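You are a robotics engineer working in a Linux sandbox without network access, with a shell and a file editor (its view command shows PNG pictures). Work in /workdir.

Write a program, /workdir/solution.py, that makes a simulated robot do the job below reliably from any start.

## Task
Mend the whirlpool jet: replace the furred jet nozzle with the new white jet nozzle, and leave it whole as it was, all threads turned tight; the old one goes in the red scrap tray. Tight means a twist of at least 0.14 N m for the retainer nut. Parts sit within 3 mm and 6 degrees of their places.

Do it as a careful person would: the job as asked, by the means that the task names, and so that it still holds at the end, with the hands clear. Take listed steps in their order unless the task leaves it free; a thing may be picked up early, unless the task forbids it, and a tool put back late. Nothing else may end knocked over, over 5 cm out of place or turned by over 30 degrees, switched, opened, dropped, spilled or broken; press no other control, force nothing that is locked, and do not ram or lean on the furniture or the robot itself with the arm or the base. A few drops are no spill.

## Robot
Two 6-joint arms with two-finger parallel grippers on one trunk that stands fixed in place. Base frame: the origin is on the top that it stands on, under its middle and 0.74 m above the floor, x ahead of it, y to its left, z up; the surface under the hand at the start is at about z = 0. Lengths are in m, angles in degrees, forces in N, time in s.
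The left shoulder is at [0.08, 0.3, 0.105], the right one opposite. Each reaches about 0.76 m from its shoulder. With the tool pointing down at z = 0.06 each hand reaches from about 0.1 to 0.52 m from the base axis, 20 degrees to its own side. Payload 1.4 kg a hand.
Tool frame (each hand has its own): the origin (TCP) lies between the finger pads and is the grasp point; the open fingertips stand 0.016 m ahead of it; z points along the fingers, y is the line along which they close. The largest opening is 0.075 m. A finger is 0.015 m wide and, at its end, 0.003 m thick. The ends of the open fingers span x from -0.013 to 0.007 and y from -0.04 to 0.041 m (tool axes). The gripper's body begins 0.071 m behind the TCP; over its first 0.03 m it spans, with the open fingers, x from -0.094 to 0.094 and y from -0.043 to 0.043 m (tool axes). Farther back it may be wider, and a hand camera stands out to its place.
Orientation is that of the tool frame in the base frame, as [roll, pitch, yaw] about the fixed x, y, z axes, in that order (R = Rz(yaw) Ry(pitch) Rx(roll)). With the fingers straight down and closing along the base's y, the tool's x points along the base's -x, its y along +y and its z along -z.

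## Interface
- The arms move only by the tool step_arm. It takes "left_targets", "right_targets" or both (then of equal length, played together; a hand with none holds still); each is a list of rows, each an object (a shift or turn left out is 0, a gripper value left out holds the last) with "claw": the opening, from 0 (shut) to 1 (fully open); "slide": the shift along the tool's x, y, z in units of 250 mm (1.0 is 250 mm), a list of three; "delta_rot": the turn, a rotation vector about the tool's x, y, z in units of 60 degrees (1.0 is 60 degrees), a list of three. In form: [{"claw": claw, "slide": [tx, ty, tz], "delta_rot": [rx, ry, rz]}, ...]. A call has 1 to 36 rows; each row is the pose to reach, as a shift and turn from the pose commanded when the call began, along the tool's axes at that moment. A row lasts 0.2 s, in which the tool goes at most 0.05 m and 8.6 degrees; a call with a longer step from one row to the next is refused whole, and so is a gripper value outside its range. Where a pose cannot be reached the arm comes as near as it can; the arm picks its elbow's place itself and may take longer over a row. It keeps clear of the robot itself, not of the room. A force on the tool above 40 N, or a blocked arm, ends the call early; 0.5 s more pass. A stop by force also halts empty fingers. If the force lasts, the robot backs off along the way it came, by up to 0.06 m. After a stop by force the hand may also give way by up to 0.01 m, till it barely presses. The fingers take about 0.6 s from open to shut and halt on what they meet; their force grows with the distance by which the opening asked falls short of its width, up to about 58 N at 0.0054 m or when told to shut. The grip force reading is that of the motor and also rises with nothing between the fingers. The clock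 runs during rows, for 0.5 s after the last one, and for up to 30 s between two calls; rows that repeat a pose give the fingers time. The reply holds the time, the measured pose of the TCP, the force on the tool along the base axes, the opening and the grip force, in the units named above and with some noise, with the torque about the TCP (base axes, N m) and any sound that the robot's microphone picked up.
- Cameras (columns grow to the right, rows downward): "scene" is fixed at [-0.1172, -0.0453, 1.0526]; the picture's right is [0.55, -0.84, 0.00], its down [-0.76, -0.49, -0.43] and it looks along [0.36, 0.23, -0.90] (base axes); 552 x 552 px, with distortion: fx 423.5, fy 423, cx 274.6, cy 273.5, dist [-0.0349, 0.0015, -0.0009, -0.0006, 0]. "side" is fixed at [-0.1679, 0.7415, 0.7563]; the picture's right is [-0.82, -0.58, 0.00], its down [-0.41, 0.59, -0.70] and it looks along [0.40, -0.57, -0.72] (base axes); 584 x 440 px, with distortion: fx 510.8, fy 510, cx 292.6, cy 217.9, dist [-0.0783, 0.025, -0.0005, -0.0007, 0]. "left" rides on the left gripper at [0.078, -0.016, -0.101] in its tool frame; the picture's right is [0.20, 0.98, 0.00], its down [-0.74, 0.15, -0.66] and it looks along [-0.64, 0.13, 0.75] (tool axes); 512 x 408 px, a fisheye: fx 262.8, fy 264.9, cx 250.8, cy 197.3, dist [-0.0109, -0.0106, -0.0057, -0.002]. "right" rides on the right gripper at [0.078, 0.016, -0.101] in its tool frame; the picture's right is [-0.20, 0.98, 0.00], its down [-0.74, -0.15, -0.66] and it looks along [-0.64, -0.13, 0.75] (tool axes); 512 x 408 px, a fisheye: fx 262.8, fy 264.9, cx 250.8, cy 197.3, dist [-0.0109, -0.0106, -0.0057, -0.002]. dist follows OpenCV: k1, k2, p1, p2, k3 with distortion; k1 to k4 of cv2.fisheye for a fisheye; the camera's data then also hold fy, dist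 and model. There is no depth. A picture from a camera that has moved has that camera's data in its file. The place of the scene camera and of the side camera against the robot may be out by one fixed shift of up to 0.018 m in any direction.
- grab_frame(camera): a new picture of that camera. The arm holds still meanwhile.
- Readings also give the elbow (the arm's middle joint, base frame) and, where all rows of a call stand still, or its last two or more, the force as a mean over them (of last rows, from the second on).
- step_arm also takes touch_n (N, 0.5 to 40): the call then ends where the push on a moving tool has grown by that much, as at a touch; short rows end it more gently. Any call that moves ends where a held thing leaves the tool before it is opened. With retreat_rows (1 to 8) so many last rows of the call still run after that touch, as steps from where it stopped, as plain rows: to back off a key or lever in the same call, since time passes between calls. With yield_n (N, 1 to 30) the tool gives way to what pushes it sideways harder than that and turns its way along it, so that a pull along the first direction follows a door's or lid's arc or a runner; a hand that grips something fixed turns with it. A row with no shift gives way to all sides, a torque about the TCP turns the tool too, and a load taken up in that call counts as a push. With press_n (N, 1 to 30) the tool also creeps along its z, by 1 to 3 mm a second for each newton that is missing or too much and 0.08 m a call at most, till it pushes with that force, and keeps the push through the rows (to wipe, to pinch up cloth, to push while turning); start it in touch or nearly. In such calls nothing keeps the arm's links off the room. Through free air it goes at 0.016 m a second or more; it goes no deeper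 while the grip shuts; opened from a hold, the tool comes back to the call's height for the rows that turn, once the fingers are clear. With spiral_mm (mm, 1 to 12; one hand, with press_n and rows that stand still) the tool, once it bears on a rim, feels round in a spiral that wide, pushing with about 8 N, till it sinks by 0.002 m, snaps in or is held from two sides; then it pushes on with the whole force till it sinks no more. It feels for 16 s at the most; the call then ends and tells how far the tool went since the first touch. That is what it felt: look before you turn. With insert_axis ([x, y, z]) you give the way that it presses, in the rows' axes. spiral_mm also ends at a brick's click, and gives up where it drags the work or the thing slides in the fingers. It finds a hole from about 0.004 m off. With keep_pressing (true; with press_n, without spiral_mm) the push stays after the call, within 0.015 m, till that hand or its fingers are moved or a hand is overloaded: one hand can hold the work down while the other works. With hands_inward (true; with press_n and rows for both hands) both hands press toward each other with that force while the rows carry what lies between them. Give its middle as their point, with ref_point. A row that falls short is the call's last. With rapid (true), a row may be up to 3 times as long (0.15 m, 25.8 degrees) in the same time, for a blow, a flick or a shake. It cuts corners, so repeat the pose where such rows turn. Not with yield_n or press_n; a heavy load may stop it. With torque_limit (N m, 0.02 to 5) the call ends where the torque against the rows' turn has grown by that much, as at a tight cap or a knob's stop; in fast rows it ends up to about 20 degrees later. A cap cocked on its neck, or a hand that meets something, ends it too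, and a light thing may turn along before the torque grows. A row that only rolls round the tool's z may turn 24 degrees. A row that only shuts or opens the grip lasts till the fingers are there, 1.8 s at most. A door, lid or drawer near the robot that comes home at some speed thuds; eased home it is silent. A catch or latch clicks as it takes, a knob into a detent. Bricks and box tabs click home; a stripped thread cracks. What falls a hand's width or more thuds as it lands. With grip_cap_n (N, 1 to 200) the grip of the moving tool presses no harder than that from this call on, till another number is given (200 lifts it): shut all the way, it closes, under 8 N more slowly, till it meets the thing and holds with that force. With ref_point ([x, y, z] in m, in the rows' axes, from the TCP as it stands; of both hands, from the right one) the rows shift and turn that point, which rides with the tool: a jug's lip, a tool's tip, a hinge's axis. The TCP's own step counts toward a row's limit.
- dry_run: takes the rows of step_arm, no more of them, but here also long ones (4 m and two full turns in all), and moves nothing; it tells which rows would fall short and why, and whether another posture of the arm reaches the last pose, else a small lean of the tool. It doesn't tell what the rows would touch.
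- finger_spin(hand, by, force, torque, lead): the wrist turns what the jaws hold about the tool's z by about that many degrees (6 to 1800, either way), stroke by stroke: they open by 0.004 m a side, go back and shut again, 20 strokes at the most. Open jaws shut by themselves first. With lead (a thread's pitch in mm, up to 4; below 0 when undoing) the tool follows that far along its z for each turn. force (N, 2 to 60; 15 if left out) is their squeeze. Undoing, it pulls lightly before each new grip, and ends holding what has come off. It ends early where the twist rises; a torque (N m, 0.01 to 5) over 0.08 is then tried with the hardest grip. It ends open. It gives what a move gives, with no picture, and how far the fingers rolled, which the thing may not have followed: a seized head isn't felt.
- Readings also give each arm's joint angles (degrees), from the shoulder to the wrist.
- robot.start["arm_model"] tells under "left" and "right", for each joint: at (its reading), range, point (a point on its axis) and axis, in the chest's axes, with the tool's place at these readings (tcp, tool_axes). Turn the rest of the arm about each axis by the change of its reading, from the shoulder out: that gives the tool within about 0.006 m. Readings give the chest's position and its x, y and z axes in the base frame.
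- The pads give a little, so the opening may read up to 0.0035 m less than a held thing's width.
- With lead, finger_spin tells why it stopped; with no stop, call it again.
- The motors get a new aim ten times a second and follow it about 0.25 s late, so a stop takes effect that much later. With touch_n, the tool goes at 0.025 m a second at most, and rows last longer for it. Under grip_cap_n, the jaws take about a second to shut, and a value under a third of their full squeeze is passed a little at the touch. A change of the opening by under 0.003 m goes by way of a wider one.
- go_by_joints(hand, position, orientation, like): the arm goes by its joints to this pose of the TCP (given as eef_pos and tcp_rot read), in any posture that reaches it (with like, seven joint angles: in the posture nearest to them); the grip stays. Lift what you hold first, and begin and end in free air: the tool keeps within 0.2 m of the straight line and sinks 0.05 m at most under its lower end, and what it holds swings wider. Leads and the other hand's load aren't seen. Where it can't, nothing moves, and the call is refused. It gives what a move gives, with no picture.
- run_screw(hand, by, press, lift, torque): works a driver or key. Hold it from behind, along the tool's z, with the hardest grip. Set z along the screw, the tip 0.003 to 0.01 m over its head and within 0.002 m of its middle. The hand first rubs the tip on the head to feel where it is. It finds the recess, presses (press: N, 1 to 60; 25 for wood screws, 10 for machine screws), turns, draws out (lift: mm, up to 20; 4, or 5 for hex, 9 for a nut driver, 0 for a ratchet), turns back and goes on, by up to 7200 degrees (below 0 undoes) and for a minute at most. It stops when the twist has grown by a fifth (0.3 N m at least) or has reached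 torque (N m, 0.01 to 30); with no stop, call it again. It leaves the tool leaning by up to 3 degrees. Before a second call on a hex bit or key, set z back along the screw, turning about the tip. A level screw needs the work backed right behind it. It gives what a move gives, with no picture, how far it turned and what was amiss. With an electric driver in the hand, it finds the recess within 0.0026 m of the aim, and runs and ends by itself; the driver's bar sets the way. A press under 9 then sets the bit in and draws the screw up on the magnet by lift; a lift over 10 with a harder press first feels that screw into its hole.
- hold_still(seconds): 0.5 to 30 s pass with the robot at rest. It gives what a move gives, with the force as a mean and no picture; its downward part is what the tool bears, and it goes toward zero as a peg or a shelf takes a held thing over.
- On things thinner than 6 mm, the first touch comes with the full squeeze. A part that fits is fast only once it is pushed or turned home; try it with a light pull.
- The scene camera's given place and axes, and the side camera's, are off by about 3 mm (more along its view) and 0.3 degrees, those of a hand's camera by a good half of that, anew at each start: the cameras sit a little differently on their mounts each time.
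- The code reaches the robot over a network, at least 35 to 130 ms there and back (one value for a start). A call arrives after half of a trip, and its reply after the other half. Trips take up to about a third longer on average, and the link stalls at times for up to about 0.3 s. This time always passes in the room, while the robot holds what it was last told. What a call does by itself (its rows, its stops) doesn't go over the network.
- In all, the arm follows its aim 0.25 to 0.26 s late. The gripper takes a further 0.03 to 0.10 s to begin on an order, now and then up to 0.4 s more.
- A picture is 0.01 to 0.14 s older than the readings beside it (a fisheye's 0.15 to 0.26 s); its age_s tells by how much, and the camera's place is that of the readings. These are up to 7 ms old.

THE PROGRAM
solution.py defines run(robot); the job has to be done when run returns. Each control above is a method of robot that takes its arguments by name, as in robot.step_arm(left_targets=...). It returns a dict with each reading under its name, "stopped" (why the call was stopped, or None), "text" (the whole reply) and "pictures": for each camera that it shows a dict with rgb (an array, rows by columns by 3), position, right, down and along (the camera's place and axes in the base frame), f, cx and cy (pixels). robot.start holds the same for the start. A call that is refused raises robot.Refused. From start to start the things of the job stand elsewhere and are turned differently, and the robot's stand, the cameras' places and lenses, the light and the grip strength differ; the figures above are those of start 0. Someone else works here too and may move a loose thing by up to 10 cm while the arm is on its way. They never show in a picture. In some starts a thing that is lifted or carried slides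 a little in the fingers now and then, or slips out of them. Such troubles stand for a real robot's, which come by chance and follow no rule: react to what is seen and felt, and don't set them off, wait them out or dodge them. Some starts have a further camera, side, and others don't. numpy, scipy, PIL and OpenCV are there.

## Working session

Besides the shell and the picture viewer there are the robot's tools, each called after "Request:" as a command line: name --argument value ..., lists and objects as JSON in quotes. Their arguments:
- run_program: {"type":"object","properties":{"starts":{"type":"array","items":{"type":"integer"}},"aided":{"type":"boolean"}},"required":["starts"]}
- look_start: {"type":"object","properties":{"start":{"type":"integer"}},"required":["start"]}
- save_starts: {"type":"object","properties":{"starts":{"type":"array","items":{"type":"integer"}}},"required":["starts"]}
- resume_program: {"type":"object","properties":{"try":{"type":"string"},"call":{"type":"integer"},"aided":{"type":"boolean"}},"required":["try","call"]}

Start 0 reads:
t: 0.0
left_eef_pos: [0.3969, 0.2952, 0.1225]
left_tcp_rot: [-179.4, 0.5, -179.7]
left_force: [-0.1, 0.4, -1.0]
left_torque: [0.0, -0.01, -0.01]
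left_grip_width: 0.075
left_finger_force: 0.0
left_joint angles: [0.4, 23.9, 0.0, 76.1, 79.5, 89.4, 0.7]
left_elbow: [0.187, 0.2971, 0.3478]
right_eef_pos: [0.3978, -0.2949, 0.1255]
right_tcp_rot: [179.4, -0.5, 179.9]
right_force: [1.4, -0.1, 0.8]
right_torque: [0.02, -0.01, -0.01]
right_grip_width: 0.075
right_finger_force: 0.1
right_joint angles: [0.5, 25.2, 0.0, 73.6, 81.6, 89.4, 0.6]
right_elbow: [0.1938, -0.2995, 0.3439]
chest position: [-0.0, -0.0001, 0.105]
chest axes: [[1.0, 0.0, 0.0], [0.0, 1.0, 0.0], [0.0, 0.0, 1.0]]
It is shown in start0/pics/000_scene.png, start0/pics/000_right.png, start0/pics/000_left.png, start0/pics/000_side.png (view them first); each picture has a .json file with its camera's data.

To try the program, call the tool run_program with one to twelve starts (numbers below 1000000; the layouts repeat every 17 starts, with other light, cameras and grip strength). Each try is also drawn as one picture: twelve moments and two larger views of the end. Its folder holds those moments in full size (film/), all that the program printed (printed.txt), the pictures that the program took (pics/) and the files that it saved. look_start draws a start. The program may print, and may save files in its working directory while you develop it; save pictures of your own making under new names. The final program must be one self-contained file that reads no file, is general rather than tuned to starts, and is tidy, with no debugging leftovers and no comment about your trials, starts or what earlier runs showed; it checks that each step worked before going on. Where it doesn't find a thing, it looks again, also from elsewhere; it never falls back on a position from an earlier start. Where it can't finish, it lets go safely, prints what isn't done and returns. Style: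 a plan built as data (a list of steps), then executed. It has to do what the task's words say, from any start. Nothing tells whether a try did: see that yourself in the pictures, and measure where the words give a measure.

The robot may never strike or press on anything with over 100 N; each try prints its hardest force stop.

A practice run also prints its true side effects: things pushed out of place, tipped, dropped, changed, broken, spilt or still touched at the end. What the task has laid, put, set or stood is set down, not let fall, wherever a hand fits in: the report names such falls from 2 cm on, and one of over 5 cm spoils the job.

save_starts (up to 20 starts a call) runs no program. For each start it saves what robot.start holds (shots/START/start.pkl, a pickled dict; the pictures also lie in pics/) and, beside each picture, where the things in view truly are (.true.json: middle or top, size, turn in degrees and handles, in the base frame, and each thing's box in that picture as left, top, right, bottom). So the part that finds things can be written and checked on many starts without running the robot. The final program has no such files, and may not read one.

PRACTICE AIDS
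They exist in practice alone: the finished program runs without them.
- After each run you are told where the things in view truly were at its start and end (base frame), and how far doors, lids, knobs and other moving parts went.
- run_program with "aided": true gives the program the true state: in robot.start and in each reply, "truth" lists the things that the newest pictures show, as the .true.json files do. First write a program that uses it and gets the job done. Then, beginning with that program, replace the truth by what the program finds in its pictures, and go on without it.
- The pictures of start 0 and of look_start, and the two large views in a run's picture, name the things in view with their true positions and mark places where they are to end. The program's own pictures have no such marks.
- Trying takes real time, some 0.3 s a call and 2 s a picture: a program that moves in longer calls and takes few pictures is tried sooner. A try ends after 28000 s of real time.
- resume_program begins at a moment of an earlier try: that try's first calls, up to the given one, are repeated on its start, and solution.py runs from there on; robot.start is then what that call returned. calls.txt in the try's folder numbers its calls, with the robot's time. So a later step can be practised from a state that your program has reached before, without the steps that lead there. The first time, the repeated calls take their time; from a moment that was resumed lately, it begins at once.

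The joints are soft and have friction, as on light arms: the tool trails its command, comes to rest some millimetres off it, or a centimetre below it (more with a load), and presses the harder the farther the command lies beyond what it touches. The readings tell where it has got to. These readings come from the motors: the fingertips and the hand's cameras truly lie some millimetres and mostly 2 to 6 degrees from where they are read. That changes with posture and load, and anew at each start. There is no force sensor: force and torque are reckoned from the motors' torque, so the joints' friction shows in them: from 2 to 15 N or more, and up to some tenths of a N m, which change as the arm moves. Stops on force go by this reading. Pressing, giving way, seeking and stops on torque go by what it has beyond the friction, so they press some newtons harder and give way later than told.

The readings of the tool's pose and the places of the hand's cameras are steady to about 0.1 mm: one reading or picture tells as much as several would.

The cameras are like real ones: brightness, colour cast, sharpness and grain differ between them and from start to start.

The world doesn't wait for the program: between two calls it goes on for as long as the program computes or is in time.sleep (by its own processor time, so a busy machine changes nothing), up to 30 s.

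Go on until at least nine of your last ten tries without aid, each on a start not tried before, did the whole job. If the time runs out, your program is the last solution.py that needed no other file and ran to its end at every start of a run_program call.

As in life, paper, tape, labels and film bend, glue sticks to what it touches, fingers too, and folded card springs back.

```bash
cd /workdir; ls -laR . | head -60; nproc; free -g
```

```text
.:
total 16
drwxr-xr-x  4 agent agent 4096 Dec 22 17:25 .
drwxr-xr-x 22 root  root  4096 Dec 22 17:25 ..
drwxr-xr-x  2 agent agent 4096 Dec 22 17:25 pics
drwxr-xr-x  3 agent agent 4096 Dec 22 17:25 start0

./pics:
total 8
drwxr-xr-x 2 agent agent 4096 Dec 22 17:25 .
drwxr-xr-x 4 agent agent 4096 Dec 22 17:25 ..

./start0:
total 12
drwxr-xr-x 3 agent agent 4096 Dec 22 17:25 .
drwxr-xr-x 4 agent agent 4096 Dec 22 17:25 ..
drwxr-xr-x 2 agent agent 4096 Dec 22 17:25 pics

./start0/pics:
total 1520
drwxr-xr-x 2 agent agent   4096 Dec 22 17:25 .
drwxr-xr-x 3 agent agent   4096 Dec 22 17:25 ..
-rw-r--r-- 1 agent agent    277 Jan  1  1970 000_left.json
-rw-r--r-- 1 agent agent 306871 Jan  1  1970 000_left.png
-rw-r--r-- 1 agent agent    277 Jan  1  1970 000_right.json
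-rw-r--r-- 1 agent agent 297671 Jan  1  1970 000_right.png
-rw-r--r-- 1 agent agent    278 Jan  1  1970 000_scene.json
-rw-r--r-- 1 agent agent 487403 Jan  1  1970 000_scene.png
-rw-r--r-- 1 agent agent    278 Jan  1  1970 000_side.json
-rw-r--r-- 1 agent agent 437866 Jan  1  1970 000_side.png
2
               total        used        free      shared  buff/cache   available
Mem:               3           0           3           0           0           3
Swap:              0           0           0
```

View /workdir/start0/pics/000_scene.png

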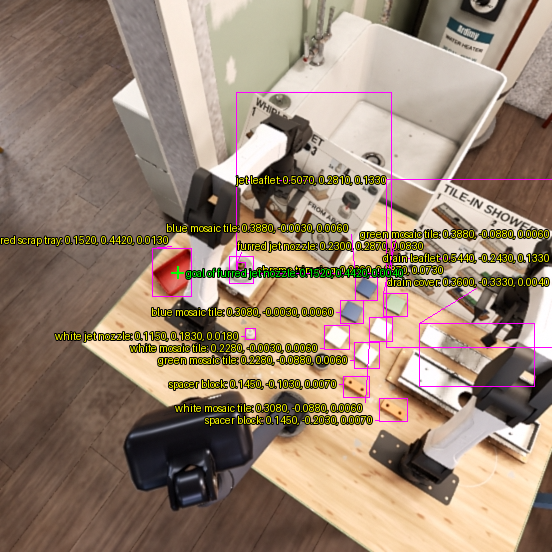

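View /workdir/start0/pics/000_right.png

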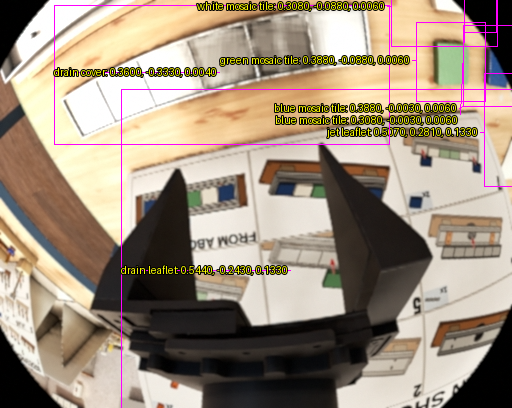

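View /workdir/start0/pics/000_left.png

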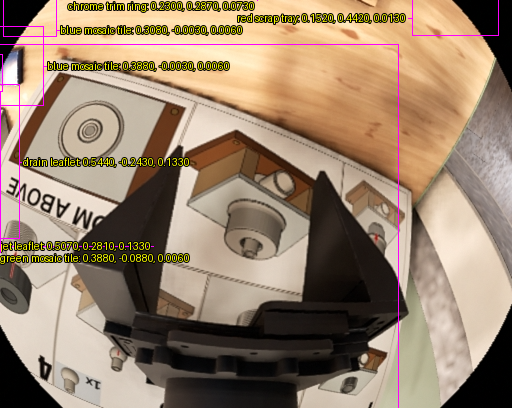

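View /workdir/start0/pics/000_side.png

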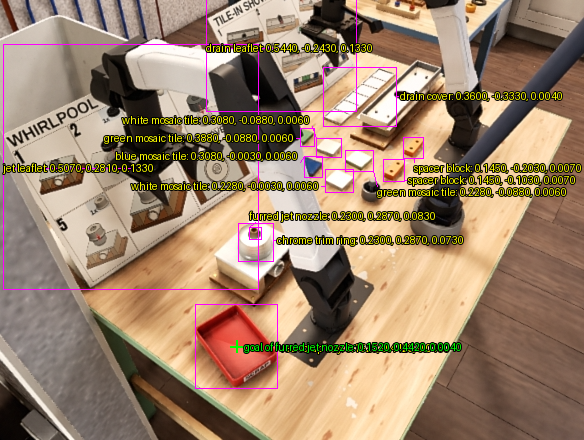

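Request:
save_starts --starts '[0,1,2,3,4,5,6,7,8,9,10,11,12,13,14,15,16]'

```text
shots/0: start.pkl, pics/000_scene.true.json, pics/000_right.true.json, pics/000_left.true.json, pics/000_side.true.json
shots/1: start.pkl, pics/000_scene.true.json, pics/000_right.true.json, pics/000_left.true.json, pics/000_side.true.json
shots/2: start.pkl, pics/000_scene.true.json, pics/000_right.true.json, pics/000_left.true.json, pics/000_side.true.json
shots/3: start.pkl, pics/000_scene.true.json, pics/000_right.true.json, pics/000_left.true.json, pics/000_side.true.json
shots/4: start.pkl, pics/000_scene.true.json, pics/000_right.true.json, pics/000_left.true.json, pics/000_side.true.json
shots/5: start.pkl, pics/000_scene.true.json, pics/000_right.true.json, pics/000_left.true.json, pics/000_side.true.json
shots/6: start.pkl, pics/000_scene.true.json, pics/000_right.true.json, pics/000_left.true.json, pics/000_side.true.json
shots/7: start.pkl, pics/000_scene.true.json, pics/000_right.true.json, pics/000_left.true.json, pics/000_side.true.json
shots/8: start.pkl, pics/000_scene.true.json, pics/000_right.true.json, pics/000_left.true.json, pics/000_side.true.json
shots/9: start.pkl, pics/000_scene.true.json, pics/000_right.true.json, pics/000_left.true.json, pics/000_side.true.json
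shots/10: start.pkl, pics/000_scene.true.json, pics/000_right.true.json, pics/000_left.true.json, pics/000_side.true.json
shots/11: start.pkl, pics/000_scene.true.json, pics/000_right.true.json, pics/000_left.true.json, pics/000_side.true.json
shots/12: start.pkl, pics/000_scene.true.json, pics/000_right.true.json, pics/000_left.true.json, pics/000_side.true.json
shots/13: start.pkl, pics/000_scene.true.json, pics/000_right.true.json, pics/000_left.true.json, pics/000_side.true.json
shots/14: start.pkl, pics/000_scene.true.json, pics/000_right.true.json, pics/000_left.true.json, pics/000_side.true.json
shots/15: start.pkl, pics/000_scene.true.json, pics/000_right.true.json, pics/000_left.true.json, pics/000_side.true.json
shots/16: start.pkl, pics/000_scene.true.json, pics/000_right.true.json, pics/000_left.true.json, pics/000_side.true.json
```

```bash
cd /workdir; cat start0/pics/*.json; ls -R shots | head -40; python3 -c "import sys,cv2,scipy,numpy;print(sys.version,cv2.__version__,scipy.__version__,numpy.__version__)"; pip list 2>/dev/null
```

```text
{"position": [0.3178, 0.2803, 0.2225], "right": [-0.2067, 0.9784, -0.0112], "down": [0.7326, 0.1624, 0.6609], "along": [0.6484, 0.1283, -0.7503], "f": 262.8, "cx": 250.8, "cy": 197.3, "fy": 264.9, "dist": [-0.0109, -0.0106, -0.0057, -0.002], "model": "fisheye", "age_s": 0.182}{"position": [0.3217, -0.2795, 0.2278], "right": [0.2061, 0.9785, 0.0088], "down": [0.7445, -0.1626, 0.6475], "along": [0.635, -0.1269, -0.7621], "f": 262.8, "cx": 250.8, "cy": 197.3, "fy": 264.9, "dist": [-0.0109, -0.0106, -0.0057, -0.002], "model": "fisheye", "age_s": 0.222}{"position": [-0.1172, -0.0453, 1.0526], "right": [0.5476, -0.8367, 0.0], "down": [-0.7563, -0.495, -0.4278], "along": [0.358, 0.2343, -0.9039], "f": 423.5, "cx": 274.6, "cy":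 273.5, "fy": 423.0, "dist": [-0.0349, 0.0015, -0.0009, -0.0006, 0], "model": "radial", "age_s": 0.098}{"position": [-0.1679, 0.7415, 0.7563], "right": [-0.818, -0.5752, 0.0], "down": [-0.4127, 0.5868, -0.6967], "along": [0.4008, -0.5699, -0.7174], "f": 510.8, "cx": 292.6, "cy": 217.9, "fy": 510.0, "dist": [-0.0783, 0.025, -0.0005, -0.0007, 0], "model": "radial", "age_s": 0.104}shots:
0
1
10
11
12
13
14
15
16
2
3
4
5
6
7
8
9

shots/0:
pics
start.pkl

shots/0/pics:
000_left.json
000_left.png
000_left.true.json
000_right.json
000_right.png
000_right.true.json
000_scene.json
000_scene.png
000_scene.true.json
000_side.json
000_side.png
000_side.true.json

shots/1:
pics
start.pkl
3.13.15 (main, Aug  5 2026, 12:25:43) [GCC 15.3.0] 4.12.0 1.16.1 2.3.5
```

```bash
cd /workdir; cat shots/0/pics/000_scene.true.json; echo; python3 -c "
import pickle
s=pickle.load(open('shots/0/start.pkl','rb'))
for k,v in s.items():
    if k=='pictures':
        for c,p in v.items(): print(c,{a:(b if a!='rgb' else b.shape) for a,b in p.items()})
    else: print(k,':',v)
"
```

```text
{"time_s": 0.0, "things": [{"name": "white jet nozzle", "centre": [0.115, 0.183, 0.018], "size": [0.026, 0.026, 0.036], "yaw": -78.0, "tilt": 0, "foot_top_z": [0.0, 0.036], "box": [245, 328, 255, 339]}, {"name": "chrome trim ring", "centre": [0.23, 0.287, 0.073], "size": [0.064, 0.064, 0.034], "yaw": -90.0, "tilt": 0, "foot_top_z": [0.056, 0.09], "box": [229, 256, 253, 283]}, {"name": "furred jet nozzle", "centre": [0.23, 0.287, 0.083], "size": [0.026, 0.026, 0.036], "yaw": -90.0, "tilt": 0, "foot_top_z": [0.065, 0.101], "box": [237, 262, 245, 270]}, {"name": "jet scrap", "top": [0.152, 0.442, 0.004], "size": [0.079, 0.114], "yaw": -107.0}, {"name": "jet leaflet", "centre": [0.507, 0.281, 0.133], "size": [0.42, 0.193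, 0.265], "yaw": -98.0, "tilt": 0, "foot_top_z": [0.0, 0.265], "box": [236, 92, 391, 273]}, {"name": "drain cover", "centre": [0.36, -0.333, 0.004], "size": [0.298, 0.053, 0.008], "yaw": -90.0, "tilt": 0, "foot_top_z": [0.0, 0.009], "box": [419, 323, 534, 386]}, {"name": "drain leaflet", "centre": [0.544, -0.243, 0.133], "size": [0.42, 0.193, 0.265], "yaw": -90.0, "tilt": 0, "foot_top_z": [0.0, 0.265], "box": [386, 179, 560, 347]}, {"name": "green mosaic tile", "centre": [0.388, -0.088, 0.006], "size": [0.045, 0.045, 0.011], "yaw": -88.0, "tilt": 0, "foot_top_z": [0.0, 0.011], "box": [383, 293, 407, 316]}, {"name": "white mosaic tile", "centre": [0.308, -0.088, 0.006], "size": [0.045, 0.045, 0.011], "yaw": -87.0, "tilt": 0, "foot_top_z": [0.0, 0.011], "box": [369, 317, 392, 341]}, {"name": "green mosaic tile", "centre": [0.228, -0.088, 0.006], "size": [0.045, 0.045, 0.011], "yaw": -95.0, "tilt": 0, "foot_top_z": [0.0, 0.011], "box": [354, 342, 379, 368]}, {"name": "spacer block", "centre": [0.145, -0.203, 0.007], "size": [0.022, 0.058, 0.014], "yaw": 0.0, "tilt": 0, "foot_top_z": [0.0, 0.014], "box": [379, 398, 407, 421]}, {"name": "red scrap tray", "centre": [0.152, 0.442, 0.013], "size": [0.085, 0.12, 0.026], "yaw": -107.0, "tilt": 0, "foot_top_z": [0.0, 0.026], "box": [152, 248, 191, 296]}, {"name": "blue mosaic tile", "centre": [0.388, -0.003, 0.006], "size": [0.045, 0.045, 0.011], "yaw": -92.0, "tilt": 0, "foot_top_z": [0.0, 0.011], "box": [355, 277, 377, 300]}, {"name": "blue mosaic tile", "centre": [0.308, -0.003, 0.006], "size": [0.045, 0.045, 0.011], "yaw": -86.0, "tilt": 0, "foot_top_z": [0.0, 0.011], "box": [340, 300, 363, 323]}, {"name": "spacer block", "centre": [0.145, -0.103, 0.007], "size": [0.022, 0.058, 0.014], "yaw": 0.0, "tilt": 0, "foot_top_z": [0.0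, 0.014], "box": [343, 376, 369, 397]}, {"name": "white mosaic tile", "centre": [0.228, -0.003, 0.006], "size": [0.045, 0.045, 0.011], "yaw": -93.0, "tilt": 0, "foot_top_z": [0.0, 0.011], "box": [324, 325, 349, 349]}]}
stopped : None
text : t: 0.0
left_eef_pos: [0.3969, 0.2952, 0.1225]
left_tcp_rot: [-179.4, 0.5, -179.7]
left_force: [-0.1, 0.4, -1.0]
left_torque: [0.0, -0.01, -0.01]
left_grip_width: 0.075
left_finger_force: 0.0
left_joint angles: [0.4, 23.9, 0.0, 76.1, 79.5, 89.4, 0.7]
left_elbow: [0.187, 0.2971, 0.3478]
right_eef_pos: [0.3978, -0.2949, 0.1255]
right_tcp_rot: [179.4, -0.5, 179.9]
right_force: [1.4, -0.1, 0.8]
right_torque: [0.02, -0.01, -0.01]
right_grip_width: 0.075
right_finger_force: 0.1
right_joint angles: [0.5, 25.2, 0.0, 73.6, 81.6, 89.4, 0.6]
right_elbow: [0.1938, -0.2995, 0.3439]
chest position: [-0.0, -0.0001, 0.105]
chest axes: [[1.0, 0.0, 0.0], [0.0, 1.0, 0.0], [0.0, 0.0, 1.0]]
t : 0.0
left_eef_pos : [0.3969, 0.2952, 0.1225]
left_tcp_rot : [-179.4, 0.5, -179.7]
left_force : [-0.1, 0.4, -1.0]
left_torque : [0.0, -0.01, -0.01]
left_grip_width : 0.075
left_finger_force : 0.0
left_joint angles : [0.4, 23.9, 0.0, 76.1, 79.5, 89.4, 0.7]
left_elbow : [0.187, 0.2971, 0.3478]
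right_eef_pos : [0.3978, -0.2949, 0.1255]
right_tcp_rot : [179.4, -0.5, 179.9]
right_force : [1.4, -0.1, 0.8]
right_torque : [0.02, -0.01, -0.01]
right_grip_width : 0.075
right_finger_force : 0.1
right_joint angles : [0.5, 25.2, 0.0, 73.6, 81.6, 89.4, 0.6]
right_elbow : [0.1938, -0.2995, 0.3439]
chest position : [-0.0, -0.0001, 0.105]
chest axes : [[1.0, 0.0, 0.0], [0.0, 1.0, 0.0], [0.0, 0.0, 1.0]]
scene {'position': array([-0.1172, -0.0453,  1.0526]), 'right': array([ 0.5476, -0.8367,  0.    ]), 'down': array([-0.7563, -0.495 , -0.4278]), 'along': array([ 0.358 ,  0.2343, -0.9039]), 'f': 423.5, 'cx': 274.6, 'cy': 273.5, 'fy': 423.0, 'dist': array([-0.0349,  0.0015, -0.0009, -0.0006,  0.    ]), 'model': 'radial', 'age_s': 0.098, 'rgb': (552, 552, 3)}
right {'position': array([ 0.3217, -0.2795,  0.2278]), 'right': array([0.2061, 0.9785, 0.0088]), 'down': array([ 0.7445, -0.1626,  0.6475]), 'along': array([ 0.635 , -0.1269, -0.7621]), 'f': 262.8, 'cx': 250.8, 'cy': 197.3, 'fy': 264.9, 'dist': array([-0.0109, -0.0106, -0.0057, -0.002 ]), 'model': 'fisheye', 'age_s': 0.222, 'rgb': (408, 512, 3)}
left {'position': array([0.3178, 0.2803, 0.2225]), 'right': array([-0.2067,  0.9784, -0.0112]), 'down': array([0.7326, 0.1624, 0.6609]), 'along': array([ 0.6484,  0.1283, -0.7503]), 'f': 262.8, 'cx': 250.8, 'cy': 197.3, 'fy': 264.9, 'dist': array([-0.0109, -0.0106, -0.0057, -0.002 ]), 'model': 'fisheye', 'age_s': 0.182, 'rgb': (408, 512, 3)}
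side {'position': array([-0.1679,  0.7415,  0.7563]), 'right': array([-0.818 , -0.5752,  0.    ]), 'down': array([-0.4127,  0.5868, -0.6967]), 'along': array([ 0.4008, -0.5699, -0.7174]), 'f': 510.8, 'cx': 292.6, 'cy': 217.9, 'fy': 510.0, 'dist': array([-0.0783,  0.025 , -0.0005, -0.0007,  0.    ]), 'model': 'radial', 'age_s': 0.104, 'rgb': (440, 584, 3)}
arm_model : {'left': {'at': [0.42, 23.88, 0.0, 76.08, 79.5, 89.38, 0.74], 'range': [[-148.0, 173.0], [-88.0, 118.0], [0.0, 0.0], [2.0, 175.0], [-88.0, 88.0], [2.0, 178.0], [-118.0, 118.0]], 'point': [[0.06, 0.3, -0.0409], [0.08, 0.2998, 0.0], [0.08, 0.2998, 0.0], [0.1869, 0.2991, 0.2414], [0.4385, 0.2972, 0.2581], [0.4787, 0.297, 0.1845], [0.4396, 0.2969, 0.1488]], 'axis': [[0.0, 0.0, -1.0], [0.0073, 1.0, 0.0], [0.0, 0.0, 0.0], [0.0073, 1.0, 0.0], [0.0073, 1.0, 0.0], [0.9999, -0.0073, 0.0094], [-0.0093, 0.0109, 0.9999]], 'slides': [False, False, False, False, False, False, False], 'tcp': [0.3968, 0.2952, 0.0175], 'tool_axes': [[-0.9999, -0.0056, -0.0093], [-0.0055, 0.9999, -0.011], [0.0093, -0.0109, -0.9999]]}, 'right': {'at': [0.5, 25.24, 0.0, 73.61, 81.64, 89.43, 0.56], 'range': [[-148.0, 173.0], [-88.0, 118.0], [0.0, 0.0], [2.0, 175.0], [-88.0, 88.0], [2.0, 178.0], [-118.0, 118.0]], 'point': [[0.06, -0.3, -0.0409], [0.08, -0.2998, 0.0], [0.08, -0.2998, 0.0], [0.1926, -0.2988, 0.2388], [0.4439, -0.2966, 0.2604], [0.4827, -0.2963, 0.1861], [0.4429, -0.2963, 0.1511]], 'axis': [[0.0, 0.0, 1.0], [-0.0087, 1.0, 0.0], [0.0, 0.0, 0.0], [-0.0087, 1.0, 0.0], [-0.0087, 1.0, 0.0], [-0.9999, -0.0087, 0.0086], [-0.0087, 0.0099, -0.9999]], 'slides': [False, False, False, False, False, False, False], 'tcp': [0.3978, -0.295, 0.0205], 'tool_axes': [[-1.0, 0.0011, 0.0087], [0.0012, 1.0, 0.0099], [-0.0087, 0.0099, -0.9999]]}}
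```

```bash
cd /workdir; mkdir -p v; python3 -c "
import cv2,numpy as np
ims=[cv2.resize(cv2.imread(f'shots/{i}/pics/000_scene.png'),(500,500),interpolation=cv2.INTER_AREA) for i in range(17)]
for i,m in enumerate(ims): cv2.putText(m,str(i),(10,30),0,1,(0,255,255),2)
ims.append(np.zeros_like(ims[0]))
cv2.imwrite('v/a.png',np.vstack([np.hstack(ims[r*3:r*3+3]) for r in range(3)]))
cv2.imwrite('v/b.png',np.vstack([np.hstack(ims[r*3:r*3+3]) for r in range(3,6)]))
m=cv2.imread('shots/0/pics/000_side.png'); cv2.imwrite('v/c.png',cv2.resize(m,None,fx=2.6,fy=2.6,interpolation=cv2.INTER_CUBIC))
"
```

```text
(no output)
```

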